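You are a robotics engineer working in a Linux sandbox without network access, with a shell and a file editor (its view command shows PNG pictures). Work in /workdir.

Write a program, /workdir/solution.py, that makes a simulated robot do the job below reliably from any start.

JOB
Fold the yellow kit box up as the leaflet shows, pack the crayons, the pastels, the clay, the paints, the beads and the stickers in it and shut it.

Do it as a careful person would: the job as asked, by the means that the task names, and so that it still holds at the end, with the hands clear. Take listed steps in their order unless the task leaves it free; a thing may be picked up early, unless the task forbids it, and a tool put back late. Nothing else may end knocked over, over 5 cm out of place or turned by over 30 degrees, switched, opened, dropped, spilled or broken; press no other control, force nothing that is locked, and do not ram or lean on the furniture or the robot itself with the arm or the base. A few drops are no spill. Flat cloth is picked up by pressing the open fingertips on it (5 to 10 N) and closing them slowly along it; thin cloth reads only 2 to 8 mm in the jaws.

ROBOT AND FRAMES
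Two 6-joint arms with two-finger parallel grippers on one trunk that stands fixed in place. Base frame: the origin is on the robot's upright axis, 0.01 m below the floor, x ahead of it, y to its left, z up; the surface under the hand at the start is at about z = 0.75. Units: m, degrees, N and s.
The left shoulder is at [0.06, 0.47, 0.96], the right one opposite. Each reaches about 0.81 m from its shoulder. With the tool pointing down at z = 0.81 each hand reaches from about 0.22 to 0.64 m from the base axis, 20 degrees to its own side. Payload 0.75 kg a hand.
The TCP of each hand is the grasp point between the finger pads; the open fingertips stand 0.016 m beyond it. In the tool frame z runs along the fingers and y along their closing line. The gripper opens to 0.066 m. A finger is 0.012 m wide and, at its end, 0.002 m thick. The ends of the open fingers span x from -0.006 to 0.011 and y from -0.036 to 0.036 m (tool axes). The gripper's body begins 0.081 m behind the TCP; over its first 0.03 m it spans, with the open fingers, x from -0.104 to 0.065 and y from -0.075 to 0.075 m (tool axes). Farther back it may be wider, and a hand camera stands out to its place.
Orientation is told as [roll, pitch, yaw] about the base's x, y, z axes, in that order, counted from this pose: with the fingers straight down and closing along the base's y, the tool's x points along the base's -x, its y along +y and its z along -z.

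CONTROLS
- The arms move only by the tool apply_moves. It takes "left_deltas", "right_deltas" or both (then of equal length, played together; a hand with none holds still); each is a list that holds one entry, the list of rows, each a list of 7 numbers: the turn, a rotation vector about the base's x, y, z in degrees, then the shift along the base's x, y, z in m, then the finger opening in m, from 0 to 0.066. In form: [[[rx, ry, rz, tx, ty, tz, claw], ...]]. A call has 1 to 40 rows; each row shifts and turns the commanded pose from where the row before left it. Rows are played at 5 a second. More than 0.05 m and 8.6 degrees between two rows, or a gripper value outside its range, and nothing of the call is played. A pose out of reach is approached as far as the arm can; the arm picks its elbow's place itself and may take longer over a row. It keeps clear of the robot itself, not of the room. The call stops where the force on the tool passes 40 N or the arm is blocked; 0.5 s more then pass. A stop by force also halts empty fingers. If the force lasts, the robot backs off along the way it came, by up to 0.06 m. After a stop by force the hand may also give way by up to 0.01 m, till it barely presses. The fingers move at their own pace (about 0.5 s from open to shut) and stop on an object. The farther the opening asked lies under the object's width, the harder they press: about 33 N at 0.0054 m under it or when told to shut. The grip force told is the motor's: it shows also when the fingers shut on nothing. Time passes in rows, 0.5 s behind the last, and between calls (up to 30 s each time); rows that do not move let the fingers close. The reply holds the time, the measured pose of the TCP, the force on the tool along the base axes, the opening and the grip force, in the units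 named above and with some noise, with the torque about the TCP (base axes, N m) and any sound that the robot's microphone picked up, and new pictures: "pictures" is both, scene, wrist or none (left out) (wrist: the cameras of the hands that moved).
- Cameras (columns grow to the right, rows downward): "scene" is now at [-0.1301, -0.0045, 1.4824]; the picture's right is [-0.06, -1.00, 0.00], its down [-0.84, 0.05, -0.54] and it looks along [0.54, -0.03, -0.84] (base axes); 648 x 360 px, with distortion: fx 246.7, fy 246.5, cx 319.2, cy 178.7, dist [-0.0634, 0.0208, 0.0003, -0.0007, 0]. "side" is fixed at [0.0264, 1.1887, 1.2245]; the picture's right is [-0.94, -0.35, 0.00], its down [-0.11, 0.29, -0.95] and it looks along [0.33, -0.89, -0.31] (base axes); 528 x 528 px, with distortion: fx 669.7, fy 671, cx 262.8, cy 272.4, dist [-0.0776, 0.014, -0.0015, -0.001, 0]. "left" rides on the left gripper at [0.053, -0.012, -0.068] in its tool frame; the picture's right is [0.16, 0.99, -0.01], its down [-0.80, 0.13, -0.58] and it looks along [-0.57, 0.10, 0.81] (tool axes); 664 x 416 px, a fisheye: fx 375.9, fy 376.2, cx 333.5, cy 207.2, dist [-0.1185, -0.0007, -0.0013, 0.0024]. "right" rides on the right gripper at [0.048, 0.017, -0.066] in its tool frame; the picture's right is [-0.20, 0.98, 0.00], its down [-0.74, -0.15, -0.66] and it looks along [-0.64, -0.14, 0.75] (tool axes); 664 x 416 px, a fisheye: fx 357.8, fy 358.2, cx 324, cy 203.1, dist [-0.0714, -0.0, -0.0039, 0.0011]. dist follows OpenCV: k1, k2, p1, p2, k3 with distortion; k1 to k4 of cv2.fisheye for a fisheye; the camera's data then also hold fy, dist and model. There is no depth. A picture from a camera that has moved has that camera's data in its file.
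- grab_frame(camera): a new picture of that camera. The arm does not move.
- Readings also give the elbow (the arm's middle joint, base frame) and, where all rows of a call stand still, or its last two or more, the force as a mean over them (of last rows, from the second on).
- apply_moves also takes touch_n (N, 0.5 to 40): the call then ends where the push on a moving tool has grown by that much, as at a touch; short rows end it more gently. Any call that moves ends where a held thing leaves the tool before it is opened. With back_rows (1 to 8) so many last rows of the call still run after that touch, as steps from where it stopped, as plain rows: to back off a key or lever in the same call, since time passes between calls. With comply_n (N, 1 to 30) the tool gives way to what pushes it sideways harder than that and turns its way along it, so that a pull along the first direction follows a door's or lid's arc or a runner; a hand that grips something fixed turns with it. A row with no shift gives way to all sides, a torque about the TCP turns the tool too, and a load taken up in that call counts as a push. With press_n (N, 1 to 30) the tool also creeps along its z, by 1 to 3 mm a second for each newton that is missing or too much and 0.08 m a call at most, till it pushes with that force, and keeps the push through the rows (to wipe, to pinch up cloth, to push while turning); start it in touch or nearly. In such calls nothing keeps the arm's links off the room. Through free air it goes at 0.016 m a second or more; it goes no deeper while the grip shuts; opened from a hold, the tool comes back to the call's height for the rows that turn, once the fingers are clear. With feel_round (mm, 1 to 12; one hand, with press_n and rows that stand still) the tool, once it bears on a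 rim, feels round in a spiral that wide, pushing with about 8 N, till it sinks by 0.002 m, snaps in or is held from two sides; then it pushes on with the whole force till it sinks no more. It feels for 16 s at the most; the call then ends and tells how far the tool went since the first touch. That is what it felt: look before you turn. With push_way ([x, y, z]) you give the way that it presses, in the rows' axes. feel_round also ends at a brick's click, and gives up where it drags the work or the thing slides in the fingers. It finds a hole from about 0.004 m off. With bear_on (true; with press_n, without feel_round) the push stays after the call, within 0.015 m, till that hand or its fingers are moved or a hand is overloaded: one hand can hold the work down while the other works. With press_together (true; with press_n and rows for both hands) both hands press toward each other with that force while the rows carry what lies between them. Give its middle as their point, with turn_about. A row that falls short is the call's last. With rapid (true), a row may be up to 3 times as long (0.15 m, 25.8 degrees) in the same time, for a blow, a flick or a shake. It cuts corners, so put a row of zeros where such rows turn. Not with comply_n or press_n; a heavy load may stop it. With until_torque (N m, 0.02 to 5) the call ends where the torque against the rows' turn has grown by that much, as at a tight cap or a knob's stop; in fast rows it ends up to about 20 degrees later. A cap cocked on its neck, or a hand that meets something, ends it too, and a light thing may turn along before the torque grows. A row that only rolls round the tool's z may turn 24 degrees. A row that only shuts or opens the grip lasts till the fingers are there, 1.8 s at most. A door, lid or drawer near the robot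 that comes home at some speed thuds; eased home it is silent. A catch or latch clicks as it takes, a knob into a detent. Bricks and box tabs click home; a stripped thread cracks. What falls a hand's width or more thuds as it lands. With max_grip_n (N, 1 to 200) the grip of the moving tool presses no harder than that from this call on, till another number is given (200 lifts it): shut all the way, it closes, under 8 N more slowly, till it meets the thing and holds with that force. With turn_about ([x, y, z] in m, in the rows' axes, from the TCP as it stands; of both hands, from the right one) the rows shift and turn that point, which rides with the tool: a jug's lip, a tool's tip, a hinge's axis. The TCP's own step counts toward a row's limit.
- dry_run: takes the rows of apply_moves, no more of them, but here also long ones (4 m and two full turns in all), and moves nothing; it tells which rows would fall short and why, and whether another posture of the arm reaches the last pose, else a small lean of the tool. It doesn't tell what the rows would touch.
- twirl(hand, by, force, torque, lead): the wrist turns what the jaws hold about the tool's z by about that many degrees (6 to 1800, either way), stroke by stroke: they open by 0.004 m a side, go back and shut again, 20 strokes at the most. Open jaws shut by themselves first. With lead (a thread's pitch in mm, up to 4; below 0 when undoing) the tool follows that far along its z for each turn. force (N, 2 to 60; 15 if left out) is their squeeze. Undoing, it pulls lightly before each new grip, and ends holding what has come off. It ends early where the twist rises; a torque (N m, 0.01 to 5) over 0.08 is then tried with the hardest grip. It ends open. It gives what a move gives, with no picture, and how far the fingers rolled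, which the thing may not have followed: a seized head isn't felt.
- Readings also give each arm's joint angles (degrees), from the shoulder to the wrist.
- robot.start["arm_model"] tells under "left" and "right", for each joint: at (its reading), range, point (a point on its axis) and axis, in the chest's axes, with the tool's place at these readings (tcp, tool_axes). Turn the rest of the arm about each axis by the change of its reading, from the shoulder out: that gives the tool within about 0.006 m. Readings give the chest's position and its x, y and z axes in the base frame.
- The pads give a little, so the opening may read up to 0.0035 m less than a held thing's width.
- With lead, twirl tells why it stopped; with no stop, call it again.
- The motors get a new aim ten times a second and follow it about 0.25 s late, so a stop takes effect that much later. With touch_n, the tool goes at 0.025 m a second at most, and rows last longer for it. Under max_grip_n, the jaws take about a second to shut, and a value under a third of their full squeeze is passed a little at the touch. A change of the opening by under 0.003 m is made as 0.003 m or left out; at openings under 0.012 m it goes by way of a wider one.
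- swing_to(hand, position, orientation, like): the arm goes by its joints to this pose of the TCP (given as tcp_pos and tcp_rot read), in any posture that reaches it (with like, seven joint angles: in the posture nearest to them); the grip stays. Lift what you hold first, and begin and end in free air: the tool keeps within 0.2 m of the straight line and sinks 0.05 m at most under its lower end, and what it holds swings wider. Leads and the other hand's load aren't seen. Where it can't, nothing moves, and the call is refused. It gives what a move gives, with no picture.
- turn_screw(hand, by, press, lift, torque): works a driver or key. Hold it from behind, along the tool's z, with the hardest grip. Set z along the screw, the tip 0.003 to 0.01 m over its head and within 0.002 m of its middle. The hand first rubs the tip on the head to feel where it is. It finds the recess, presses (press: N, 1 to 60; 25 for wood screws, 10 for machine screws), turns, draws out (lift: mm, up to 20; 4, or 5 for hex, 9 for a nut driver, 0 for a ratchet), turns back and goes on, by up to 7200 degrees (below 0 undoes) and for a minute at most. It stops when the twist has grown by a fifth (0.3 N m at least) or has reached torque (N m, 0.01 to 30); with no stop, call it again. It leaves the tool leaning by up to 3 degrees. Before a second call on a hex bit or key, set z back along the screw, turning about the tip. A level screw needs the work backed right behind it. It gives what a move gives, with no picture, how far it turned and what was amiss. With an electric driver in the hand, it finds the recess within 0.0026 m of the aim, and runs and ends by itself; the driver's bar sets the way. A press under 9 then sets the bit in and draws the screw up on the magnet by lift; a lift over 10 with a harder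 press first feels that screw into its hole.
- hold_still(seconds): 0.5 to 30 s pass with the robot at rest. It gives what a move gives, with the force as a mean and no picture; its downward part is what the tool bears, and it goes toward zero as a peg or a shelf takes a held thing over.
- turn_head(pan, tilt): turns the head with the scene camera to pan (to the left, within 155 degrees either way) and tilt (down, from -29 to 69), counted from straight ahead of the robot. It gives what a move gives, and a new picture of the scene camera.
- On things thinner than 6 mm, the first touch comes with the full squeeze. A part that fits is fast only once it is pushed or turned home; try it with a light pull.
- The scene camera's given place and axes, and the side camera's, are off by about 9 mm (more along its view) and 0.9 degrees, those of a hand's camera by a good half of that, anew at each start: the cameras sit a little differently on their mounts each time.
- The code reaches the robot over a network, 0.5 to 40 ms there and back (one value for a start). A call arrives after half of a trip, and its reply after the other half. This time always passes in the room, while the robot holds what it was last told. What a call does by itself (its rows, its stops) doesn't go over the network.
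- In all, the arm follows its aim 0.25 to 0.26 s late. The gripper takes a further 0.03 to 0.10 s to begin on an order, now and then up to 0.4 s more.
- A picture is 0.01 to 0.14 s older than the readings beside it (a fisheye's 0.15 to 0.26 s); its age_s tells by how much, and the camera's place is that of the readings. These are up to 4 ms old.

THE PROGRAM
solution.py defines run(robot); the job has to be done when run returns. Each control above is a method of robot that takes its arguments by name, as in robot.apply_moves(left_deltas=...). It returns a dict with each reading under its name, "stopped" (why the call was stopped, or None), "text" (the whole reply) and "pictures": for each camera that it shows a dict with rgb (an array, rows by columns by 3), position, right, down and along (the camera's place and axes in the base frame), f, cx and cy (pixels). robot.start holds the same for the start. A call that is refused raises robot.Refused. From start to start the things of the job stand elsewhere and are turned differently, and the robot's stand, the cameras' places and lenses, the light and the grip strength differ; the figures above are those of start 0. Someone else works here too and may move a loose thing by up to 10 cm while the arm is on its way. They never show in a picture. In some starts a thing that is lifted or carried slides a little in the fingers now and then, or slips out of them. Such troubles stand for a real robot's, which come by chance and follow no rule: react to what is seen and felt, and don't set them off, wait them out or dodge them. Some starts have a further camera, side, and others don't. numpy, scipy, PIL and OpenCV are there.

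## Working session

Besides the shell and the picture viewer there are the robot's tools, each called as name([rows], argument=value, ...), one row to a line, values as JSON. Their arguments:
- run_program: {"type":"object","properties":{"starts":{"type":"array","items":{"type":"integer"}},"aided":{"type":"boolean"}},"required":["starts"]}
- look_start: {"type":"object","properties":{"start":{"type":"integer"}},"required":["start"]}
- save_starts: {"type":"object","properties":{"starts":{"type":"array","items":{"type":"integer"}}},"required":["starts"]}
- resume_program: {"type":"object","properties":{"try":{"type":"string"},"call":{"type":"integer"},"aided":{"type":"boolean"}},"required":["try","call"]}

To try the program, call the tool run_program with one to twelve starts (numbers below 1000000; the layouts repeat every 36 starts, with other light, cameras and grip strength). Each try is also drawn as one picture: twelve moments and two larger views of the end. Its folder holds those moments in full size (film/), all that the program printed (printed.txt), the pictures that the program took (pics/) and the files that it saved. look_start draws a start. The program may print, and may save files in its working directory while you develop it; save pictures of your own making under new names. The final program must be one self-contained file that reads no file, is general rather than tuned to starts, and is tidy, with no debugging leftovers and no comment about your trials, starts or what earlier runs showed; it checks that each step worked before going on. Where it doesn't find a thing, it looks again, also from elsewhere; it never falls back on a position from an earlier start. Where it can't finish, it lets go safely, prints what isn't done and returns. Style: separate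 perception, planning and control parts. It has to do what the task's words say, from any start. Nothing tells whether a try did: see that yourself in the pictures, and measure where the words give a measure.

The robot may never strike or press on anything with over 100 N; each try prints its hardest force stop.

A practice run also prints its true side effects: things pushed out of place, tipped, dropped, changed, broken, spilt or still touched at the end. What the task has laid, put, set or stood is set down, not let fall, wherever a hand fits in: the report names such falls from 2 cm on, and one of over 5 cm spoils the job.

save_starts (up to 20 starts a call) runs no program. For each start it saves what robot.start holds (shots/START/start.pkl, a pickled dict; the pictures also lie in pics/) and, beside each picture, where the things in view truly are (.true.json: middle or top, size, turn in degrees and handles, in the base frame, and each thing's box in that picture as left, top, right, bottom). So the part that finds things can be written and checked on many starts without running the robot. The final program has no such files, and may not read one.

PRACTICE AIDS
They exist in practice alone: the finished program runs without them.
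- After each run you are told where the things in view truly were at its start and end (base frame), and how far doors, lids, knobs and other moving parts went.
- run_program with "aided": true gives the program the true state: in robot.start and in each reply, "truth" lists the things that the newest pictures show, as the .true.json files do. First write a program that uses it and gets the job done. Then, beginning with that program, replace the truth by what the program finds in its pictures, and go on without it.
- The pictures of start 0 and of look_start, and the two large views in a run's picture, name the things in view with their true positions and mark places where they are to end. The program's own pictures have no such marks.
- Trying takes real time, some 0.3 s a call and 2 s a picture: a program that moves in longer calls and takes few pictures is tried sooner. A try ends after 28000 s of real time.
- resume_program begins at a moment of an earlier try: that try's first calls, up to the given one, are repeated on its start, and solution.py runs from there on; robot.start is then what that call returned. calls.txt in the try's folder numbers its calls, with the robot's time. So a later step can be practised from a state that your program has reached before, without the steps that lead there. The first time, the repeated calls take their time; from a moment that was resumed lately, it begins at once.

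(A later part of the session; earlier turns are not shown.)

```bash
cd /workdir && cat src/57_steps.py
```

```text
# ======================================================================================
# Planning: the steps, and where the box has to stand for them
# ======================================================================================
LEANS = (-40, -30, -20, -10, 0, 10, 20, 30, 40)
HOLD_SPOTS = {"floor": (-0.06, -0.02, 0.02, 0.06), "middle": (0, 0.02, 0.04), "front": (-0.04, -0.01), "back": (0.06, 0.17),
              "lid": (0.17, 0.2, 0.26)}
# Two rows with room for the fingers between the packs, and for the lid's wings and flap around them.
SLOTS = {"crayons": (-0.047, -0.029), "clay": (0.009, -0.04), "paints": (0.056, -0.04),
         "beads": (-0.054, 0.055), "stickers": (-0.003, 0.054), "pastels": (0.052, 0.043)}
BESIDE_PACKS = ["floor", "back wall", "lid", "left side", "right side"]
MIDDLE = np.array([0.38, 0.03])  # where both hands reach the box well
EASY = 3.0  # a cost at which moving the box is not worth while
# `outcome` holds the angles that a step leaves behind; it has worked if the first of them have come up to those in `least`.
Step = namedtuple("Step", "hands make choices touched spot outcome least")


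def family(name):
    """A panel, its parent and all that hangs on it."""
    members = [name]
    for child in HINGES:
        if PANELS[child].parent in members:
            members.append(child)
    return members + [PANELS[name].parent]


def side_step(side):
    name = side + " side"
    choices = dict(along=(-0.07, -0.04, -0.01, 0.01, 0.04, 0.07), lean=LEANS, flip=FLIPS, last_tilt=(0, 20))
    return Step(HANDS, partial(flap_folding, name=name, bend=148 * DEG, press=7), choices, family(name), "floor",
                {name: 86, side + " front ear": -10, side + " back ear": -12}, 74)


def ear_step(name, bend):
    hand, spot = ("left", "back") if "front" in name else ("right", "front")
    choices = dict(lean=(0, 10, 20, 30), bearing=(-75, -50, -25, 0, 25, 50, 75), flip=FLIPS)
    touched = family(name) + ["floor", "front wall", "wall top", "inner wall", "back wall", "lid"]
    return Step([hand], partial(ear_folding, name=name, bend=bend * DEG), choices, touched, spot, {name: 0.58 * bend}, 55)


def lid_part_step(name, bend, press, least):
    along = (-0.05, -0.025, 0, 0.025, 0.05) if name == "lid flap" else (-0.025, 0, 0.025, 0.05)
    choices = dict(along=along, lean=LEANS, flip=FLIPS, last_tilt=(-20, 0, 20))
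    return Step(["right"], partial(flap_folding, name=name, bend=bend * DEG, press=press), choices, family("lid"), "lid",
                {name: 0.6 * bend}, least)


RAISE_FRONT = Step(["left"], front_raising, dict(along=(-0.025, 0, 0.025), lean=LEANS, flip=FLIPS, last_tilt=(15, 30)),
                   family("front wall"), "middle", {"front wall": 49, "wall top": 56, "inner wall": 3}, (32, 40))
LOCK_FRONT = Step(["left"], front_locking, dict(lean=LEANS, flip=FLIPS),
                  family("front wall") + ["left front ear", "right front ear"], "floor",
                  {"front wall": 90, "wall top": 80, "inner wall": 100, "left side": 89, "right side": 89,
                   "left front ear": 90, "right front ear": 90}, 80)
LIFT_LID = Step(["right"], lid_lifting,
                dict(name=("left lid wing", "right lid wing"), along=(0, 0.025), pitch=(5, 15, 25, 35), flip=FLIPS),
                ["lid", "left lid wing", "right lid wing"], "wall", {"back wall": 16}, 10)
SWING_LID = Step(["right"], lid_swinging, dict(along=(-0.02, 0, 0.02), lean=LEANS, flip=FLIPS, tilt=(38, 45)),
                 NAMES, "wall", {"lid": 93, "back wall": 88}, 0)
TUCK_FLAP = Step(["left"], flap_tucking, dict(lean=LEANS, flip=FLIPS), NAMES, "behind", {}, 0)
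PRESS_LID = Step(HANDS, lid_pressing, dict(lean=(10, 25, 40), bearing=(-30, 0, 30), spin=(0, 180)), NAMES, None, SWING_LID.outcome, 0)
FOLDING = [[side_step(side) for side in HANDS],
           [ear_step(side + " front ear", 135) for side in HANDS],
           [RAISE_FRONT],
           [LOCK_FRONT],
           [ear_step(side + " back ear", 145) for side in HANDS],
           [lid_part_step(side + " lid wing", 162, 3, 89) for side in HANDS] + [lid_part_step("lid flap", 88, 0, 40)]]


def holds(world, hand, spot):
    if spot is None:
        return Options(world, hand, staying, dict(q=[PARKED[hand]]))
    if spot == "behind":
        return Options(world, hand, backing, dict(lean=(30, 40, 50), spin=FLIPS), NAMES)
    if spot == "wall":
        return Options(world, hand, wall_holding, dict(along=(0.03, 0.04, 0.05), lean=(30, 38, 46), flip=FLIPS),
                       family("front wall") + ["right front ear"])
    flat = [name for name, frame in panel_frames(world.angles).items() if frame[2, 2] > 0.99]
    choices = dict(x=(-0.04, 0.0, 0.04), y=HOLD_SPOTS[spot], lean=(15, 28, 38), bearing=(-50, -25, 0, 25, 50), spin=(0, 180))
    return Options(world, hand, holding, choices, flat)


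def first_eye(world, plan):
    return plan.stroke["approach"][0].tip @ inverse(TIP) @ world.mounts[plan.hand]


def plan_survey(world, cameras, changes, busy):
    """Lookouts for the hands from which their cameras tell most about the box. `busy` holds the joints of a hand that stays."""
    rivals, choices = rival_states(world, changes), []
    for hand, places in (("left", (-0.19, -0.1, -0.01)), ("right", (0.11, 0.22, 0.33))):
        lookouts = Options(world, hand, surveying, dict(x=(-0.04, 0.04, 0.12), y=places, lean=(22, 34),
                                                        bearing=range(-60, 61, 30), spin=(0, 180)), margin=0.02)
        stay = Options(world, hand, staying, dict(q=[busy.get(hand, PARKED[hand])]), NAMES, -1).plans()
        choices.append([(plan, np.zeros(len(rivals) - 1)) for plan in stay]
                       + [(plan, telling_pixels(cameras[hand], first_eye(world, plan), world, rivals))
                          for plan in (() if hand in busy else lookouts.plans())])

    def cost(pair):
        (first, some), (second, more) = pair
        return first.cost + second.cost - np.log(5 + some + more).sum() - np.log((50 + some.sum()) * (50 + more.sum()))

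    for (first, _), (second, _) in sorted(itertools.product(*choices), key=cost):
        if sphere_gap(first.spheres, second.spheres) > 0.025:
            return [plan for plan in (first, second) if plan.make.func is surveying]
    return []


def plan_views(world, point):
    """Easy ways for either hand to look steeply down at a point, each from another direction."""
    def direction(plan):
        return unit(first_eye(world, plan)[:3, 3] - point)

    choices = dict(target=[transform(inverse(world.box), point)], distance=(0.2, 0.25), lean=(10, 25, 40, 55),
                   bearing=(-60, -30, 0, 30, 60), spin=(0, 180))
    plans = [plan._replace(cost=plan.cost + 10 * (1 - direction(plan)[2]))
             for hand in HANDS for plan in Options(world, hand, viewing, choices, margin=0.015).plans()]
    while plans:
        best = cheapest(plans)
        yield best
        plans = [plan for plan in plans if direction(plan) @ direction(best) < np.cos(18 * DEG)]


def slots(world, name):
    """A pack in its place in the box, either way round."""
    size = world.things.get(name, PACKS[name]).size
    return [Solid(world.box @ level_pose(*SLOTS[name], CARD + size[2] / 2, turn), size) for turn in (-np.pi / 2, np.pi / 2)]


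def nearer_hand(place):
    return HANDS[int(place[1, 3] < 0)]


def packing_step(world, name):
    def make(world, hand, way, lean):
        return handling(world, hand, slots(world, name)[way], lean, 0, 1)

    hands = [nearer_hand(world.things[name].pose)] if name in world.things else HANDS
    return Step(hands, make, dict(way=(0, 1), lean=(-24, -12, 0, 12, 24)), BESIDE_PACKS, None, {}, 0)


def is_packed(world, name, pack, neatly):
    """Whether a pack lies in the box clear of the lid's wings and flap and, if `neatly`, also of the other packs' places."""
    inside = np.all(np.abs(transform(inverse(world.box), corners(pack)) - (0, 0.004, 0)) < (0.087, 0.086, WALL))
    return inside and (not neatly or cdist(corners(pack), corners(slots(world, name)[0]._replace(size=pack.size))).min(1).max() < 0.012)


def nearer_spots(world, name):
    """A pack at free places on the table where it is easier to take, its length toward the nearer shoulder."""
    pack, room = world.things[name], Room(world)
    others = [each != name for each in room.names]
    shoulder = world.kinematics[nearer_hand(pack.pose)].shoulder
    for bearing, distance in itertools.product(np.arange(-40, 41, 10) * DEG, (0.33, 0.39, 0.45, 0.51)):
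        spot = level_pose(*shoulder[:2] + distance * polar(bearing), world.table + pack.size[2] / 2, bearing)
        gaps = solid_gaps(np.array([[[*spot[:3, 3], np.hypot(*pack.size[:2]) / 2]]]), room.frames({}), room.halves)
        if gaps[0, others].min() > 0.012 and within(world.table_outline, spot[:3, 3], 0.07):
            yield pack._replace(pose=spot)


def plan_transfer(world, name, goals, tilts=(0,)):
    """The easiest way to take a pack and, with the same grasp, to set it down at one of the goals."""
    grasps, teams = dict(lean=(-36, -24, -12, 0, 12, 24, 36), tilt=tilts, flip=FLIPS), [NO_TEAM]
    touched = [name, *BESIDE_PACKS]
    for hand in HANDS:
        for take in Options(world, hand, handling, dict(pack=[world.things[name]], **grasps), touched).plans()[:8]:
            grasp = {key: [take.make.keywords[key]] for key in grasps}
            teams += [Team(take.cost + put.cost + (grasp["tilt"][0] / 20) ** 2, None, take, put)
                      for put in Options(world, hand, handling, dict(pack=goals, **grasp), touched).plans()]
    return cheapest(teams)


def pairings(world, steps):
    """The options of the working and of the holding hand for each of some steps of one kind."""
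    holders = {hand: holds(world, other(hand), steps[0].spot) for hand in steps[0].hands}
    return [(step, Options(world, hand, step.make, step.choices, step.touched), holders[hand])
            for step in steps for hand in step.hands]


def placements(world):
    """Motions that slide the box to another place on the table without touching the leaflet or the robot, and their costs."""
    room, box = Room(world), world.box
    names, frames, halves = (each[len(PANELS):] for each in (room.names, room.frames({}), room.halves))
    packs = np.array([name in PACKS for name in names])
    rim = transform(inverse(box), world.edge_points()[::6])
    for dx, dy, turn in itertools.product(np.linspace(-0.125, 0.125, 11), np.linspace(-0.2, 0.2, 11), np.linspace(-40, 40, 9)):
        goal = pose(box[:3, 3] + (dx, dy, 0), rotation(Z * turn * DEG) @ box[:3, :3])
        if goal[0, 0] < -0.7 and within(world.table_outline, transform(goal, PANELS["floor"].outline), -0.01).all():
            sweep = np.array([transform(blend(box, goal, share), rim) for share in np.linspace(0, 1, 7)])
            gaps = solid_gaps(np.pad(sweep, ((0, 0), (0, 0), (0, 1))), frames, halves).min(2)
            if np.all(gaps[:, ~packs] > np.minimum(gaps[0, ~packs] - MM, 0.012)):
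                travel = np.linalg.norm(sweep[-1] - sweep[0], axis=1).max()
                straying = np.diff(np.linalg.norm([box[:2, 3] - MIDDLE, goal[:2, 3] - MIDDLE], axis=1))[0]
                yield travel * (4 + 25 * np.mean(gaps[1:, packs] < 0.005, 0).sum()) + 3 * straying, goal @ inverse(box)


def lid_turn(world):
    """Degrees by which the lid has come round; 180 when it is shut."""
    return (world.angles["back wall"] + world.angles["lid"]) / DEG


def plan_drag(world, motion):
    standing = [name for name in ("left side", "right side") if world.angles[name] > 65 * DEG]
    if not standing or lid_turn(world) > 125:
        return None
    choices = dict(name=standing, along=(-0.05, 0, 0.05), lean=(-35, -18, 0, 18, 35), flip=FLIPS)
    plans = [plan for hand in HANDS for plan in Options(world, hand, partial(dragging, motion=motion), choices, NAMES + list(PACKS)).plans()]
    return cheapest(plans)


def better_placement(world, groups, least):
    """The drag to a place of the box at which groups of pairings cost less than `least`, the drag included, or None."""
    def reach_cost(motion):
        return sum(min(sum(options.reach(motion)[1].min(initial=np.inf) for options in pair) for _, *pair in pairs) for pairs in groups)

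    best = None
    places = sorted(((cost + reach_cost(motion), cost, motion) for cost, motion in placements(world)), key=lambda entry: entry[0])
    for tried, (bound, cost, motion) in enumerate(places):
        if bound + 0.02 * tried >= least:
            break
        cost += sum(best_team(world, pairs, motion).cost for pairs in groups)
        drag = cost < least and plan_drag(world, motion)
        if drag and cost + 0.3 * drag.cost < least:
            best, least = drag, cost + 0.3 * drag.cost
    return best
```

```bash
cd /workdir && cat src/55_strokes.py
```

```text
# ======================================================================================
# Planning: the strokes. Angles that are chosen among are in degrees.
# ======================================================================================
CREASE_TORQUE = (0, 14, 28, 70), (0.1, 1.2, 1.3, 0.75)  # degrees of bend, N m for each metre of crease
HOLD_FORCE = -17 * Z
EAR_FORCE, FLAP_FORCE = 0.7, 3.0
HOVER, LANDING, CARRYING, GRIP_DEPTH = 0.075, 0.003, 0.08, 0.011
AJAR = 0.004
FLIPS = (1, -1)


def tool_axes(pointing, closing):
    along = unit(pointing)
    across = unit(closing - along * (along @ closing))
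    return np.stack([cross(across, along), across, along], 1)


def leaning(world, hand, point, lean, bearing, spin=0):
    """Tool axes in the box's frame, leaning toward the hand's shoulder or `bearing` degrees off that way."""
    home = transform(inverse(world.box), world.kinematics[hand].shoulder) - point
    toward = rotation(Z * bearing * DEG) @ unit(home * [1, 1, 0])
    axes = tool_axes(-Z * np.cos(lean * DEG) - toward * np.sin(lean * DEG), cross(toward, Z))
    return axes @ rotation(Z * spin * DEG)


def tip_lift(axes):
    """How far the middle of a leaning fingertip is above its lowest corner."""
    return 0.0049 * abs(axes[2, 0])


def waypoint(world, point, axes, width, pace=MEDIUM, force=np.zeros(3), lever=0.0, angles=None, heading=None):
    """A waypoint from a pose and a force in the box's frame; the force acts `lever` along the closing line."""
    box = world.box
    tip, force = box @ pose(point, axes), box[:3, :3] @ force
    return Waypoint(tip, width, pace, np.r_[force, cross(lever * tip[:3, 1], force)], angles, heading)


def viewing(world, hand, target, distance, lean, bearing, spin):
    """The hand's camera looks past the fingers at a point."""
    axes = leaning(world, hand, target, lean, bearing, spin)
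    eye = pose(axes=axes) @ inverse(TIP) @ world.mounts[hand]
    return {"approach": [waypoint(world, target - transform(eye, distance * unit((0, -0.15, 1))), axes, OPEN, FAST)]}


def surveying(world, hand, x, y, lean, bearing, spin):
    """The hand's camera looks down on the box, past the shut fingers."""
    axes = leaning(world, hand, (x, y, 0), lean, bearing, spin)
    eye = pose(axes=axes) @ inverse(TIP) @ world.mounts[hand]
    return eye[2, 2] < -0.95 and {"approach": [waypoint(world, (x, y, 0.3) - eye[:3, 3], axes, AJAR, FAST)]}


def holding(world, hand, x, y, lean, bearing, spin):
    """Both fingertips press the flat card onto the table."""
    axes = leaning(world, hand, (x, y, 0), lean, bearing, spin)
    pressing = waypoint(world, (x, y, CARD + tip_lift(axes)), axes, OPEN, SLOW, HOLD_FORCE)
    return {"approach": [raised(pressing, HOVER), raised(pressing, 0.008)],
            "land": [pressing._replace(load=0.4 * pressing.load)],
            "hold": [pressing],
            "leave": [raised(pressing, 0), raised(pressing, HOVER)]}


class Crease:
    """Places the open hand across a level crease. Points are (outward, up) from the crease."""

    def __init__(self, world, name, along, lean, flip):
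        panel = PANELS[name]
        self.world, self.axis, self.outward, self.flip = world, panel.axis, cross(Z, panel.axis), flip
        self.origin = panel.pivot + along * np.abs(panel.axis)
        self.upright = tool_axes(-Z * np.cos(lean * DEG) - np.abs(panel.axis) * np.sin(lean * DEG), flip * self.outward)

    def vector(self, pair):
        return pair[0] * self.outward + pair[1] * Z

    def edge(self, name):
        """How far outward a flat panel ends."""
        outline = PANELS[name].outline - self.origin
        corners = np.c_[outline @ self.axis, outline @ self.outward]
        return max(a[1] + (b[1] - a[1]) * a[0] / (a[0] - b[0])
                   for a, b in zip(corners, np.roll(corners, -1, 0)) if a[0] * b[0] <= 0 and a[0] != b[0])

    def place(self, finger, point, tilt, width=OPEN, bearer=0, **more):
        """The tip of the outer (+1) or inner (-1) finger at a point, the hand tilted outward."""
        axes = rotation(-self.axis * tilt * DEG) @ self.upright
        middle = self.origin + self.vector(point) - finger * self.flip * axes[:, 1] * width / 2
        return waypoint(self.world, middle + tip_lift(axes) * Z, axes, width, lever=bearer * self.flip * width / 2, **more)

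    def push(self, edge, direction, tilt, force=0.0, squeeze=0.0, gap=0.0, overlap=0.011, **more):
        """The outer finger behind a panel that ends at `edge` and runs at the angle `direction`.

        `force` acts across the panel and `squeeze` along it.
        """
        face, normal = max(direction, (84.5 - tilt) * DEG), polar(direction + np.pi / 2)
        point = edge - CARD / 2 * normal - overlap * polar(face) - gap * polar(face + np.pi / 2)
        point[1] = max(point[1], -MM)
        return self.place(1, point, tilt, bearer=1, force=self.vector(force * normal - squeeze * polar(direction)), **more)

    def prying(self, length, tilt, jog, lift):
        """The outer finger slides along the table to a cut edge and jogs it up, to get farther under it each time."""
        def at(gap, height, down, push, **more):
            return self.place(1, (length + gap, height - MM), tilt, bearer=1, pace=SLOW, force=self.vector((-push, -down)), **more)

        heading = self.world.box[:3, :3] @ self.vector((-0.4, 1))
        return {"approach": [raised(at(0.007, 0, 0, 0), height) for height in (HOVER, 0.008)],
                "land": [at(0.007, 0, 5, 0)],
                "hop": [at(0.007, 0.001, 0, 0), at(0.0035, 0.001, 0, 0)],
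                "wedge": [at(0.0035, 0, 0, 0), at(0.0035, 0, 4, 0), at(0.002, 0, 4, 3)]
                + [at(0, 0, down, 6, heading=heading) for down in np.linspace(4, 1, 9)],
                "jog": [at(0, jog, -0.5, 6, heading=heading)],
                "back": [at(0, jog, 0, 1.5), at(0.007, jog, 0, 0), at(0.007, jog, 0, 0), at(0.007, 0.001, 0, 0)],
                "retreat": [at(0.009, lift, 0, 0), at(0.009, lift, 0, 0), at(0.009, 0.002, 0, 0)]}


def crease_length(name):
    return np.ptp(PANELS[name].outline @ PANELS[name].axis)


def steps(start, end, size):
    return np.linspace(start, end, max(2, int(np.ceil(abs(end - start) / size)) + 1))


def flap_folding(world, hand, name, bend, press, along, lean, flip, last_tilt, first_tilt=11):
    """Pries a flap off the table if it is flat, and folds it over to the angle `bend`."""
    crease = Crease(world, name, along, lean, flip)
    length, start = crease.edge(name), max(world.angles[name], 0)

    def at(angle, loaded=False, press=0.0, gap=0.0):
        turned = (angle - start) / DEG
        force = loaded * np.interp(turned, *CREASE_TORQUE) * crease_length(name) / length
        squeeze = loaded * np.interp(angle / DEG, (28, 68), (6, 0))
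        overlap = min(length * np.sin(start) + np.interp(turned, (30, 70), (0.0015, 0.011)), 0.011)
        return crease.push(length * polar(angle), angle, np.interp(angle / DEG, (40, 120), (first_tilt, last_tilt)),
                           force + press, squeeze, gap, overlap, pace=SLOW if turned < 40 else MEDIUM, angles={name: angle})

    lift, rest = [at(start + angle * DEG, True) for angle in (0, 7, 14, 21, 28, 35)], 0.55 * bend
    if start < 15 * DEG:
        stroke = {**crease.prying(length, first_tilt, 3.5 * MM, 0.024), "loosen": lift, "lift": lift}
    else:
        stroke = {"approach": [raised(at(start, gap=0.008), 0.05), at(start, gap=0.008)], "lift": lift}
    stroke["fold"] = [at(angle, True) for angle in steps(start + 44 * DEG, bend, 11 * DEG)] + [at(bend, True, press)]
    stroke["unload"] = [at(angle) for angle in steps(bend, rest, 20 * DEG)] + [at(rest, gap=0.006)]
    stroke["leave"] = [raised(stroke["unload"][-1], 0.04)]
    return stroke


def shifted(start, shift):
    return start._replace(tip=pose(shift) @ start.tip)


def raised(start, height):
    return shifted(start, height * Z)._replace(pace=FAST, load=NO_LOAD)


def ear_folding(world, hand, name, bend, lean, bearing, flip):
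    """One finger sweeps an ear inward to the angle `bend`; it pushes low so as not to tip the side wall."""
    panel, width = PANELS[name], 0.04
    aim = np.sign(panel.pivot) * (0.108, EAR_CREASE + 0.046, 0)
    pointing = leaning(world, hand, panel.pivot, lean, bearing)[:, 2]
    tipping = []

    def at(angle, push=0.0, gap=0.0):
        frame, facing = (panel_frames({**world.angles, name: each})[name] for each in (angle, np.clip(angle, 0, 80 * DEG)))
        axes = tool_axes(pointing, -flip * facing[:3, 2])
        finger = aim + (FINGER_EDGES * [1, flip, 1]) @ axes.T @ frame[:3, :3]
        finger = finger[within(panel.outline, finger)]
        contact = finger[np.argmax(finger[:, 2])]
        tipping.append(np.cos(angle) * (contact[2] - finger[:4, 2].max()))
        point = transform(frame, aim - (contact[2] + gap) * Z) - flip * axes[:, 1] * width / 2
        return waypoint(world, point, axes, width, force=push * frame[:3, 2], angles={name: angle})

    start, rest = world.angles[name], 0.55 * bend
    stroke = {"approach": [raised(at(start, gap=0.016), 0.06), at(start, gap=0.012)],
              "fold": [at(angle, EAR_FORCE) for angle in steps(start, bend, 15 * DEG)],
              "unload": [at(angle) for angle in steps(bend, rest, 20 * DEG)] + [at(rest, gap=0.008)],
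              "leave": [raised(at(rest, gap=0.008), 0.06)]}
    return stroke if max(tipping) < 3 * MM else None


def dragging(world, hand, motion, name, along, lean, flip):
    """Takes a standing side wall between the fingers and slides the box by `motion`."""
    angle = world.angles[name]
    around = Crease(world, name, along, lean, flip).place(0, 0.03 * polar(angle), 90 - angle / DEG, 0.045)
    shares = (blend(world.box, motion @ world.box, share) @ inverse(world.box) for share in np.linspace(0, 1, 6))
    way = [around._replace(tip=pose(MM * Z) @ share @ around.tip, width=0) for share in shares]
    return {"approach": [raised(around, 0.05), around], "grip": way[:1], "drag": way[1:],
            "release": [way[-1]._replace(width=0.03)], "leave": [raised(way[-1]._replace(width=0.03), 0.05)]}


def front_chain(wall, curl):
    """With the front wall at one angle and the two creases above it sharing another: angles, edge, direction."""
    top = min(curl, np.pi / 2)
    edge = WALL * polar(wall) + 0.007 * polar(wall + top) + 0.0465 * polar(wall + curl)
    return {"front wall": wall, "wall top": top, "inner wall": curl - top}, edge, wall + curl


def front_raising(world, hand, along, lean, flip, last_tilt, first_tilt=12):
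    """Pries up the end of the front flaps, nips the crease at the front wall's top and raises that wall.

    That crease has to be the first of the two up there to give, or the tabs will not reach their slots.
    """
    crease = Crease(world, "front wall", along, lean, flip)
    first_wall, first_curl = world.angles["front wall"] / DEG, (world.angles["wall top"] + world.angles["inner wall"]) / DEG

    def at(wall, curl, force=0.0, gap=0.0):
        angles, edge, direction = front_chain(wall * DEG, curl * DEG)
        squeeze = np.interp(wall + curl, (18, 50), (4.5, 0)) if force else 0
        return crease.push(edge, direction, np.interp(wall + curl, (100, 150), (first_tilt, last_tilt)), force, squeeze, gap,
                           np.interp(wall + curl + 3 * (first_wall + first_curl), (30, 90), (0.003, 0.02)),
                           pace=SLOW if force else MEDIUM, width=np.interp(wall + curl, (45, 70), (OPEN, 0.034)), angles=angles)

    def nipping(wall, direction, share=1.0):
        angles, edge, _ = front_chain(wall * DEG, (direction - wall) * DEG)
        point = 0.032 * polar(wall * DEG) + CARD / 2 * polar((wall + 90) * DEG)
        force = 9 * polar((wall - 90) * DEG) + 3.5 * polar((direction + 90) * DEG)
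        return crease.place(-1, point, 82 - direction, (edge - point) @ polar((direction - 87.6) * DEG) + CARD / 2,
                            pace=SLOW if share else MEDIUM, force=crease.vector(share * force), angles=angles)

    if first_wall + first_curl < 10:
        stroke = crease.prying(crease.edge("inner wall"), first_tilt, 0.01, 0.036)
    else:
        behind = at(first_wall, first_curl, gap=0.015)
        stroke = {"approach": [raised(behind, 0.05), behind]}
    if first_curl < 45:
        states = ((0, 0, 0.2), (3, 3, 0.5), (7, 7, 1.1), (12, 11, 2), (18, 13, 2.3), (30, 12, 2), (42, 10, 2), (54, 8, 1.7), (65, 8, 1.5))
        top = max(65 - first_curl, first_wall)
        stroke["lift"] = [at(min(first_wall + wall, top), first_curl + curl, force) for wall, curl, force in states]
        stroke["nip"] = [nipping(top - 3, top + first_curl + 5, 0),
                         *(nipping(*state) for state in np.linspace((top - 12, top + first_curl + 12), (6, 105), 5))]
    stroke["fold"] = [at(wall, 66, 2.5) for wall in steps(35, 85, 10)]
    if "nip" in stroke:
        stroke["fold"][:0] = nipping(14, 95, 0), at(22, 62)
    stroke["unload"] = [at(70, 62), at(55, 58), at(42, 55, gap=0.008)]
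    stroke["leave"] = [raised(stroke["unload"][-1], 0.035)]
    return stroke


def front_locking(world, hand, lean, flip):
    """The outer finger stands the front wall up and the inner one rolls the inner wall down over the ears.

    Its tabs scrape on the floor, so the hand rocks while it squeezes; that lifts them over to their slots.
    """
    crease, height = Crease(world, "front wall", 0, lean, flip), 0.04

    def standing(wall, force=0.0, gap=0.0):
        normal = polar(wall + np.pi / 2)
        return crease.place(1, 0.042 * polar(wall) - CARD / 2 * normal + (gap, 0), np.interp(wall / DEG, (50, 90), (50, 67)),
                            force=crease.vector(force * normal), angles=front_chain(wall, 58 * DEG)[0])

    def rolling(curl):
        angles, edge, direction = front_chain(np.pi / 2, curl * DEG)
        point = edge - 0.013 * polar(direction) - CARD / 2 * polar(direction + np.pi / 2)
        across, up = CARD / 2 - point[0], max(point[1] - height, 0)
        return crease.place(-1, point, np.arctan2(up, across) / DEG, np.hypot(across, up), pace=SLOW, angles=angles,
                            force=crease.vector((np.interp(curl, (90, 130), (-2, 0)), np.interp(curl, (40, 100), (0, -3)))))

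    def astride(outward, up, width, down=0, tilt=0, pace=MEDIUM):
        return crease.place(0, (outward, up), tilt, width, pace=pace, force=-down * Z, angles=front_chain(np.pi / 2, np.pi)[0])

    start, middle = world.angles["front wall"], -0.0035
    return {"approach": [raised(standing(start, gap=0.018), 0.03), standing(start, gap=0.018)],
            "stand": [standing(wall, 2) for wall in steps(start, np.pi / 2, 12 * DEG)],
            "roll": [rolling(curl) for curl in (36, 36, 52, 66, 80, 96, 112, 128)],
            "close": [rolling(145), astride(-0.0125, 0.007, 0.028, 4, pace=SLOW)],
            "squeeze": [astride(-0.008, 0.007, 0)],
            "rock": [astride(-0.005, 0.008, 0, tilt=15, pace=SLOW)] * 5 + [astride(middle, 0.008, 0)],
            "regrip": [astride(middle, 0.008, 0.014)] * 3 + [astride(middle, 0.017, width) for width in (0.014, 0.014, 0)],
            "drag": [astride(middle, 0.014, 0, 7), astride(middle, 0.012, 0, 14)],
            "home": [astride(middle, 0.009, 0, 18)],
            "reopen": [astride(middle, 0.01, 0), astride(middle, 0.01, 0.024), astride(middle, 0.014, 0.024)],
            "leave": [astride(middle, 0.018, 0.04), raised(astride(middle, 0.018, 0.04), 0.06)]}


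def handling(world, hand, pack, lean, tilt, flip):
    """The fingers take a pack across its width, or set it down and let go of it."""
    _, width, height = pack.size
    axes = pack.pose[:3, :3] @ rotation(X * tilt * DEG) @ rotation(Y * lean * DEG) @ tool_axes(-Z, flip * Y)
    wide, loose = min(width + 0.018, OPEN), min(width + 0.007, OPEN)
    rise = max(height - GRIP_DEPTH, 0.004 + wide / 2 * abs(axes[2, 1])) - height / 2 + tip_lift(axes)
    around = Waypoint(pose(pack.pose[:3, 3] + rise * Z, axes), wide)
    gripping, released = around._replace(width=0), around._replace(width=loose)
    return {"approach": [raised(around, CARRYING), raised(around, 0.022)], "reach": [around], "grip": [gripping],
            "lift": [shifted(gripping, 0.02 * Z), raised(gripping, CARRYING)],
            "lower": [shifted(gripping, 0.026 * Z)], "sink": [shifted(gripping, 0.009 * Z)],
            "set": [gripping._replace(pace=SLOW, load=np.r_[-3 * Z, 0, 0, 0])],
            "release": [gripping, released], "leave": [shifted(released, 0.02 * Z), raised(released, CARRYING)]}


def staying(world, hand, q):
    return {"approach": [Waypoint(world.tip(hand, q), OPEN)]}


def wall_holding(world, hand, along, lean, flip):
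    """Grips the locked front wall from aside and bears down on it; gets away from under the raised lid."""
    crease, lid_up = Crease(world, "front wall", along, lean, flip), {"back wall": np.pi / 2, "lid": 22 * DEG, "lid flap": 80 * DEG}
    around, above, away = (crease.place(0, point, tilt, 0.036, angles=lid_up)
                           for point, tilt in (((-0.0035, 0.03), 0), ((-0.0035, 0.064), 16), ((0.08, 0.08), 16)))
    gripping = around._replace(width=0)
    return {"approach": [raised(above, 0.02), around], "grip": [gripping],
            "hold": [gripping._replace(load=np.r_[-10 * Z, 0, 0, 0])],
            "leave": [gripping, around, above, away]}


def lid_lifting(world, hand, name, along, pitch, flip):
    """Takes a wing and swings lid and back wall up together, far enough for a finger to get behind them."""
    wing, start = world.angles[name], world.angles["back wall"]
    flat = Crease(world, name, along, pitch, flip).place(0, 0.024 * polar(wing), 90 - wing / DEG, 0.036)

    def at(angle, width, force=0.0):
        frame = world.box @ panel_frames({**world.angles, "back wall": angle})["lid"]
        return Waypoint(frame @ inverse(world.box) @ flat.tip, width, MEDIUM, np.r_[force * frame[:3, 2], 0, 0, 0], {"back wall": angle})

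    bend = 55 * DEG
    rest = 0.56 * bend
    return {"approach": [raised(at(start, 0.036), 0.05), at(start, 0.036)], "grip": [at(start, 0)],
            "fold": [at(angle, 0, 1.3) for angle in steps(start, bend, 10 * DEG)[1:]],
            "unload": [at(angle, 0) for angle in steps(bend, rest, 10 * DEG)],
            "leave": [at(rest, 0.036)] * 3 + [raised(at(rest, 0.036), 0.06)]}


def lid_chain(wall, turn):
    """With the back wall and the lid at these angles to the table: the creases' angles and the lid's far edge."""
    return {"back wall": wall * DEG, "lid": (turn - wall) * DEG}, WALL * polar(wall * DEG) + LID * polar(turn * DEG)


def lid_swinging(world, hand, along, lean, flip, tilt):
    """One finger gets behind the raised lid and swings it up with the back wall. Then the other one
    comes down on the flap, so that the push goes straight down and the box needs no holding."""
    crease = Crease(world, "back wall", along, lean, flip)
    first_wall, flap = max(world.angles["back wall"] / DEG, 12), world.angles["lid flap"]
    start = first_wall + world.angles["lid"] / DEG

    def at(turn, force=0.0, gap=0.0, short=0.0, width=OPEN):
        angles, ridge = lid_chain(min(first_wall + max((turn - start) / 2, turn - start - 10), 89), turn)
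        return crease.push(ridge, turn * DEG, np.interp(turn, (60, 116, 134, 155), (50, tilt, tilt - 18, 42)),
                           force, np.interp(turn, (98, 116, 125, 155), (0, 2.5, 2, 0.5)), gap,
                           np.interp(turn, (30, 70, 100, 134, 155), (0.023, 0.033, 0.02, 0.02, 0.085)) - short, width=width, angles=angles)

    outside, astride = at(start, gap=0.02, short=0.043), 0.02 * np.sin(flap) / np.sin(flap + (tilt - 64) * DEG)
    return {"approach": [raised(outside, 0.02), outside, at(start, gap=0.02)],
            "fold": [at(turn, 1.3) for turn in steps(start, 116, 9)],
            "straddle": [at(116, 1.3, width=astride)],
            "lower": [at(turn, 1.3, width=width) for turn, width in ((125, astride), (134, astride), (145, 0.02), (155, 0.012))],
            "leave": [raised(at(155, width=0.012), 0.03)]}


def flap_tucking(world, hand, lean, flip):
    """The outer finger lowers the lid while the inner one holds the flap back till it is behind the front wall.

    The flap then springs against that wall, which keeps the box shut.
    """
    crease = Crease(world, "back wall", 0, lean, flip)

    def at(turn, flap, reach, push=0.0, press=0.6, width=None, tilt=None, pace=SLOW):
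        angles, ridge = lid_chain(89, turn)
        on_lid = ridge - 0.022 * polar(turn * DEG) + CARD / 2 * polar((turn - 90) * DEG)
        span = on_lid - ridge - reach * polar((turn + flap) * DEG)
        return crease.place(1, on_lid, tilt or -np.arctan2(*span[::-1]) / DEG, width or np.linalg.norm(span), pace=pace,
                            force=crease.vector((push, -press)), angles={**angles, "lid flap": flap * DEG})

    first, aloft = at(155, 55, 0.034), dict(width=0.05, tilt=14)
    return {"approach": [raised(first, 0.04), raised(first, 0.012)], "meet": [at(158, 60, 0.032)],
            "hold": [at(158, 102, 0.028, FLAP_FORCE), at(164, 102, 0.028, FLAP_FORCE), at(171, 98, 0.02, FLAP_FORCE)],
            "unload": [at(171, 98, 0.02, FLAP_FORCE / 2)] + [at(171, 98, 0.02)] * 2,
            "open": [at(171, 95, 0, width=0.05, tilt=-20, pace=MEDIUM), at(173, 95, 0, pace=MEDIUM, **aloft)],
            "press": [at(180, 90, 0, press=2, **aloft)],
            "leave": [at(180, 90, 0, press=0, **aloft), raised(at(180, 90, 0, **aloft), 0.07)]}


def lid_pressing(world, hand, lean, bearing, spin):
    """The fingertips press the lid down once its flap is tucked in."""
    point = np.array([0, -0.05, WALL + CARD])
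    pressing = waypoint(world, point, leaning(world, hand, point, lean, bearing, spin), 0.02, SLOW, -2 * Z)
    return {"approach": [raised(pressing, 0.08), raised(pressing, 0.055)], "press": [pressing],
            "leave": [raised(pressing, 0), raised(pressing, 0.07)]}


def backing(world, hand, lean, spin):
    """Both fingertips stand behind the back wall and take the push on the flap."""
    axes = tool_axes(-Z * np.cos(lean * DEG) - Y * np.sin(lean * DEG), spin * X)

    def at(gap, push=0.0):
        return waypoint(world, (0, HALF_DEPTH + 0.005 + gap, 0.03), axes, OPEN, SLOW, -push * Y, angles=lid_chain(89, 158)[0])

    return {"approach": [raised(at(0.025), 0.04), at(0.022)], "meet": [at(0)], "hold": [at(0, FLAP_FORCE)] * 3,
            "unload": [at(0, FLAP_FORCE / 3), at(0), at(0.002)], "leave": [at(0.02), raised(at(0.02), 0.06)]}
```

```bash
cd /workdir && cat src/65_watch.py src/70_job.py
```

```text
# ======================================================================================
# Control: looking
# ======================================================================================
CALIBRATION_VIEWS = 7


class Watcher:
    """Takes the cameras to where they see what is needed and keeps the world up to date."""

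    def __init__(self, arms):
        self.arms, self.world, self.robot = arms, arms.world, arms.robot
        self.packed = set()
        self.cameras = {view.camera: View(view.camera, view.lens, view.joints, {view.camera: AJAR}) for view in arms.look(*HANDS)}

    def go(self, stations, rest=0):
        try:
            self.arms.swing(stations, rest)
        except Failure:
            self.arms.back_off()
            self.arms.swing(stations, rest)

    def overview(self, pan=0):
        self.go(PARKING)
        return self.arms.views(self.robot.turn_head(pan=pan, tilt=52))[0]

    def note_things(self, view):
        """Updates the things around the box; tells which packs were seen."""
        seen = find_packs(view, self.world, [name for name in PACKS if name not in self.packed])
        self.world.things.update(seen)
        return seen

    def look_from(self, *plans):
        self.go(self.arms.first_stations(*plans), rest=3)
        return self.arms.look(*(plan.hand for plan in plans))

    def survey(self, expected=None, before=None, busy=None):
        """Finds the box anew, first from the head and then with the hands, of which one may be busy.

        `expected` holds the degrees to which creases are thought to have gone from their angles `before`.
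        """
        world, expected = self.world, {name: angle * DEG for name, angle in (expected or {}).items()}
        changes = {name: angle - before[name] for name, angle in expected.items()}
        world.expect(expected)
        angles, scene = world.angles, self.arms.look("scene")[0] if busy else self.overview()
        locate_box(world, [scene], changes, far=True)
        self.note_things(scene)
        plans = plan_survey(world, self.cameras, changes, {busy: self.arms.servos[busy].q} if busy else {})
        views = self.look_from(*plans) if plans else [scene]
        world.expect(angles)
        R.say('agreeing', locate_box(world, views, changes))
        return views

    def inspect(self, name, near):
        """A pack as the hands' cameras show it near a place, or None."""
        world, best, pack = self.world, -1, near
        for plan in itertools.islice(plan_views(world, near.pose[:3, 3]), 3):
            self.go({other(plan.hand): PARKING[other(plan.hand)]})
            view, = self.look_from(plan)
            found = find_pack_near(view, world, name, near)
            best, pack = max((best, pack), (plainness(view, world, name, found), found), key=lambda entry: entry[0])
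            if best > 0.62:
                break
        return pack

    def search(self, name):
        """Finds a pack on the table, looking to both sides if need be, or else on the box."""
        for pan in (0, 30, -30):
            if name in self.note_things(self.overview(pan)):
                return self.inspect(name, self.world.things[name])
            for view in self.survey() if pan == 0 else ():
                pack = find_pack_near(view, self.world, name)
                if pack:
                    return self.inspect(name, pack)
        return None

    def calibration_postures(self, hand):
        """Postures as unlike each other as can be, from all of which the hand sees the flat blank."""
        targets = {"left": (-0.08, 0.03), "right": (0.05, 0.22)}[hand]
        choices = dict(target=[y * Y for y in targets], distance=(0.22, 0.3), lean=(10, 25, 40),
                       bearing=range(-120, 121, 40), spin=range(-150, 151, 60))
        tips = np.array([plan.stroke["approach"][0].tip for plan in Options(self.world, hand, viewing, choices, margin=0.04).plans()
                         if plan.cost < 1.8])
        options = self.world.joints_for(hand, tips[(tips @ self.world.mounts[hand])[:, 2, 2] < -0.65])
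        chosen = [options[0]]
        while len(chosen) < CALIBRATION_VIEWS:
            chosen.append(options[np.argmax(cdist(options, chosen, "seuclidean", V=options.var(0)).min(1))])
        return sorted(chosen, key=lambda q: q[5])

    def calibrate(self):
        world = self.world
        for view in self.arms.views(self.robot.start):
            if view.camera in HANDS:
                given = inverse(world.kinematics[view.camera].read_tcp(self.robot.start)) @ view.given_pose
                world.mounts[view.camera] = fit_mount(view, given)
        for pan in (0, 25, -25):
            scene = self.overview(pan)
            score, x, y, yaw = search_blank(scene, scene.given_pose)
            if score > 0.5:
                break
        else:
            raise Failure("the flat box is not to be seen")
        world.state[world.slots["box"]] = 0, 0, yaw, x, y, TABLE_GUESS
        self.note_room(scene)
        views = [scene]
        for hand in HANDS:
            for q in self.calibration_postures(hand):
                self.go({**PARKING, hand: (q, OPEN)}, rest=3)
                views += self.arms.look(hand)
        guesses = [align_to_blank(view, inverse(world.box) @ world.eye(view)) for view in views]
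        agreeing = world.refine(views, match_outline, (4, 4, 4, 8, 5, 3, 3), guesses)
        R.say('agreeing', agreeing)
        self.note_room(scene)

    def note_room(self, view):
        world, eye = self.world, self.world.eye(view)
        world.table_outline, leaflet = find_table(view, eye, world.table), find_leaflet(view, eye, world.table)
        if leaflet:
            world.things["leaflet"] = leaflet
        self.note_things(view)


# ======================================================================================
# The job
# ======================================================================================
SETTING_TIME = 6  # seconds for which a crease is held so that it keeps its share of the bend
OVERSHOOT = 11 * MM  # a pushing finger that gets this far beyond its aim has lost the card
PACK_GRIP = 10  # newtons


class Job:
    def __init__(self, arms):
        self.arms, self.world, self.watcher = arms, arms.world, Watcher(arms)

    def slide_box(self, *groups):
        """Slides the box if that eases a step of each group; tells whether it has."""
        choices = [pairings(self.world, steps) for steps in groups]
        costs = [best_team(self.world, pairs).cost for pairs in choices]
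        drag = max(costs) > EASY and better_placement(self.world, choices, sum(costs) - 0.5)
        if drag:
            self.attempt(self.drag, drag)
            self.watcher.survey()
        return bool(drag)

    def attempt(self, action, *plans):
        """Tells whether an action ran to its end; if not, the hands back off."""
        try:
            action(*plans)
        except Failure as failure:
            R.say('FAILED', str(failure)[:80])
            self.arms.back_off()
            return False
        return True

    def play(self, phase, *plans, **options):
        paths = {plan.hand: plan.stroke[phase] for plan in plans if phase in plan.stroke}
        if paths:
            self.arms.move(paths, **options)

    def begin(self, *plans):
        self.arms.swing({**PARKING, **self.arms.first_stations(*plans)})
        self.play("approach", *plans, rest=1)
        self.arms.settle(plans[0].hand)

    def drag(self, plan):
        self.begin(plan)
        self.play("grip", plan, max_grip_n=25, rest=4)
        self.play("drag", plan, rest=1)
        self.world.move_box(plan.make.keywords["motion"])
        self.play("release", plan, max_grip_n=200)
        self.play("leave", plan)

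    def hold_down(self, worker, holder):
        """The holding hand presses the box down and leans against the push that is to come."""
        pushes = [point.load * [1, 1, 0, 0, 0, 0] for phase in worker.stroke.values() for point in phase]
        hold = holder.stroke["hold"][0]
        self.arms.land({plan.hand: plan.stroke["land"][0] for plan in (worker, holder) if "land" in plan.stroke})
        self.play("grip", holder, rest=3)
        self.arms.move({holder.hand: [hold, hold._replace(load=hold.load - 0.5 * max(pushes, key=np.linalg.norm))]})

    def wedge(self, worker, inward):
        """Slides the outer finger up to a flap's edge; it hops higher if it sticks to the table."""
        arms, hand = self.arms, worker.hand
        arms.land({hand: worker.stroke["land"][0]})
        for height in (0, MM, 2 * MM):
            arms.move({hand: [shifted(point, height * Z) for point in worker.stroke["hop"]]})
            R.say('hop %.1f z %.1f' % (arms.miss(hand) @ inward / MM, arms.miss(hand)[2] / MM))
            if arms.miss(hand) @ inward > -3 * MM:
                break
        self.play("wedge", worker)
        R.say('wedge %.1f z %.1f' % (arms.miss(hand) @ inward / MM, arms.miss(hand)[2] / MM))

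    def pry(self, worker):
        """Works the outer finger under a flat flap's edge."""
        arms, hand, jog = self.arms, worker.hand, worker.stroke["jog"][0]
        inward, table = unit(jog.load[:3] * [1, 1, 0]), arms.lower_finger(hand)[2]
        wanted = jog.tip[2, 3] - worker.stroke["land"][0].tip[2, 3]
        for _ in range(3):
            self.wedge(worker, inward)
            if arms.miss(hand) @ inward < OVERSHOOT:
                break
            arms.offsets[hand] = arms.offsets[hand] - 3 * MM * inward
            self.play("retreat", worker)
        else:
            raise Failure("the finger slides over the card")
        for _ in range(4):
            arms.move({hand: [jog]}, rest=1)
            rise = arms.lower_finger(hand)[2] - table
            if rise > 0.65 * wanted:
                break
            jog = shifted(jog, (wanted - rise) * Z)
        R.say('rise %.1f in %.1f' % (rise / MM, arms.miss(hand) @ inward / MM))
        if arms.miss(hand) @ inward < OVERSHOOT:
            arms.offsets[hand] = arms.offsets[hand] + np.clip(arms.miss(hand) @ inward, -5 * MM, 5 * MM) * inward
        self.play("back", worker)
        self.wedge(worker, inward)
        if "loosen" in worker.stroke:
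            self.play("loosen", worker)
            self.play("retreat", worker)
            self.wedge(worker, inward)

    def fold(self, worker, holder):
        self.begin(worker, holder)
        self.hold_down(worker, holder)
        if "wedge" in worker.stroke:
            self.pry(worker)
        self.play("grip", worker, rest=3)
        self.play("lift", worker)
        for phase in ("nip", "fold"):
            if phase in worker.stroke:
                self.play(phase, worker)
                self.arms.wait(SETTING_TIME)
        self.play("unload", worker)
        self.play("leave", worker)
        self.play("leave", holder)

    def lock_front(self, worker, holder):
        self.begin(worker, holder)
        self.hold_down(worker, holder)
        self.play("stand", worker, max_grip_n=30)
        self.play("roll", worker)
        if self.arms.miss(worker.hand)[2] > 10 * MM:
            raise Failure("the inner wall does not roll over")
        clicks = self.arms.clicks
        for _ in range(5):
            for phase, rest in (("close", 2), ("squeeze", 7), ("rock", 3)):
                self.play(phase, worker, max_grip_n=30, rest=rest)
            if self.arms.servos[worker.hand].width < 0.013:
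                for phase, grip in (("regrip", 10), ("drag", 10), ("home", 20)):
                    self.play(phase, worker, max_grip_n=grip, rest=6)
            self.play("reopen", worker, max_grip_n=200)
            if self.arms.clicks > clicks:
                break
        else:
            raise Failure("the tabs do not click home")
        self.play("leave", worker)
        self.play("leave", holder)

    def shut_lid(self, swing, holder):
        """The right hand swings the lid over and hands it to the left one, which tucks the flap in."""
        self.begin(swing, holder)
        self.hold_down(swing, holder)
        self.play("fold", swing, rest=2)
        self.play("straddle", swing, rest=3)
        self.play("leave", holder)
        self.play("lower", swing)
        self.watcher.survey({"back wall": 89, "lid": 66}, lid_chain(89, 140)[0], busy=swing.hand)
        _, _, tuck, backer = best_team(self.world, pairings(self.world, [TUCK_FLAP]))
        if not tuck:
            raise Failure("the flap is out of reach")
        for plan, before in ((tuck, ()), (backer, (swing,))):
            self.play("leave", *before)
            self.arms.swing(self.arms.first_stations(plan))
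            self.play("approach", plan)
            self.play("meet", plan)
        self.play("hold", tuck, backer)
        self.play("unload", tuck, backer, rest=1)
        self.world.expect({"lid flap": 87 * DEG})
        self.play("open", tuck)
        self.press_home(tuck)
        self.play("leave", backer)

    def press_lid(self, plan, idle):
        self.begin(plan, idle)
        self.press_home(plan)

    def press_home(self, plan):
        """Presses ever harder till the lid is down."""
        pressing = plan.stroke["press"][0]
        for factor in (1, 3, 6):
            self.arms.move({plan.hand: [pressing._replace(load=factor * pressing.load)]}, rest=1)
            R.say('pressed %.1f' % (self.arms.miss(plan.hand)[2] / MM))
            if self.arms.miss(plan.hand)[2] < 0:
                break
        self.arms.wait(SETTING_TIME)
        self.play("leave", plan)

    def perform(self, *groups):
        """Does the easiest step of the first group and looks at the result; returns the step if it has worked."""
        for _ in range(3):
            if not self.slide_box(*groups):
                break
        _, step, worker, holder = best_team(self.world, pairings(self.world, groups[0]))
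        if not step:
            raise Failure("there is no room for the hands")
        action = {front_locking: self.lock_front, lid_swinging: self.shut_lid, lid_pressing: self.press_lid}.get(step.make, self.fold)
        before = self.world.angles
        finished = self.attempt(action, worker, holder)
        self.watcher.survey(step.outcome, before)
        return step if finished and self.has_worked(step) else None

    def work_off(self, steps):
        """Does steps till the pictures show that each has worked."""
        for _ in range(len(steps) + 3):
            done = self.perform(steps)
            steps = [step for step in steps if step is not done]
            if not steps:
                return
        if not all(map(self.has_worked, steps)):
            raise Failure(f"the {next(iter(steps[0].outcome))} does not stay folded")

    def has_worked(self, step):
        return all(self.world.angles[name] >= least * DEG for name, least in zip(step.outcome, np.atleast_1d(step.least)))

    def is_holding(self, plan):
        return abs(self.arms.servos[plan.hand].width - plan.make.keywords["pack"].size[1]) < 0.009

    def set_down(self, plan):
        arms, hand = self.arms, plan.hand
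        arms.swing({hand: arms.station(hand, plan.stroke["lift"][-1])}, carrying=True)
        self.play("lower", plan, rest=1, carrying=True)
        arms.settle(hand)
        self.play("sink", plan, carrying=True)
        arms.land({hand: plan.stroke["set"][0]})
        self.play("release", plan, max_grip_n=200, rest=3)
        self.play("leave", plan)

    def transfer(self, take, put):
        self.begin(take)
        self.play("reach", take, rest=1)
        self.play("grip", take, max_grip_n=PACK_GRIP, rest=7)
        if not self.is_holding(take):
            raise Failure("the fingers have missed the pack")
        self.play("lift", take, carrying=True)
        try:
            self.set_down(put)
        except Slip:
            raise
        except Failure:
            if self.arms.servos[put.hand].target.width == 0 and self.is_holding(take):
                self.play("lift", put, carrying=True)
                self.set_down(take)
            raise

    def pack(self, name, pack):
        """Lays a pack in its place in the box; one that is hard to take is first set down nearer.

        `pack` is where it was last seen. One that has fallen into the box is taken up and laid down properly.
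        """
        world, watcher, laid = self.world, self.watcher, True
        for tries in range(9):
            if pack and laid and is_packed(world, name, pack, neatly=tries < 4):
                watcher.packed.add(name)
                world.things.pop(name, None)
                return
            watcher.packed.discard(name)
            team = NO_TEAM
            if pack:
                world.things[name] = pack
                team = plan_transfer(world, name, slots(world, name))
                if team is NO_TEAM and not self.slide_box([packing_step(world, name)]):
                    team = plan_transfer(world, name, list(nearer_spots(world, name)), tilts=(-24, -12, 0, 12, 24))
            laid = team is NO_TEAM or self.attempt(self.transfer, team.worker, team.holder)
            pack = team.holder and laid and watcher.inspect(name, team.holder.make.keywords["pack"]) or watcher.search(name)
        raise Failure(f"the {name} cannot be brought into the box")

    def fold_box(self, groups=FOLDING):
        for steps in groups:
            self.work_off(steps)
            if steps[0] is LOCK_FRONT:
                self.world.locked = list(LOCK_FRONT.outcome)
                self.world.expect({name: angle * DEG for name, angle in LOCK_FRONT.outcome.items()})

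    def pack_box(self):
        """The packs on that side go first toward which the box stands. Then all are checked once more."""
        world = self.world
        self.slide_box(*([packing_step(world, name)] for name in PACKS))
        for name in sorted(PACKS, key=lambda name: packing_step(world, name).hands != [nearer_hand(world.box)]):
            self.pack(name, self.watcher.search(name))
        self.watcher.survey()
        for name in PACKS:
            self.pack(name, self.watcher.inspect(name, slots(world, name)[0]))

    def shut_box(self):
        for _ in range(7):
            turn = lid_turn(self.world)
            if turn > 175:
                return
            steps = [PRESS_LID] if turn > 160 else [SWING_LID, TUCK_FLAP] if turn > 8 else [LIFT_LID, SWING_LID, TUCK_FLAP]
            self.perform(*([step] for step in steps))
        raise Failure("the lid does not stay shut")


def run(robot):
    arms = Arms(robot, World({hand: Kinematics(hand) for hand in HANDS}))
    job = Job(arms)
    parts = {"finding the box": job.watcher.calibrate, "folding it": job.fold_box, "packing it": job.pack_box, "shutting it": job.shut_box}
    try:
        for name, part in list(parts.items()):
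            part()
            del parts[name]
    except (Failure, robot.Refused) as failure:
        print(f"Not done: {', '.join(parts)} ({failure}).")
        arms.back_off()
    job.attempt(arms.swing, PARKING)
```

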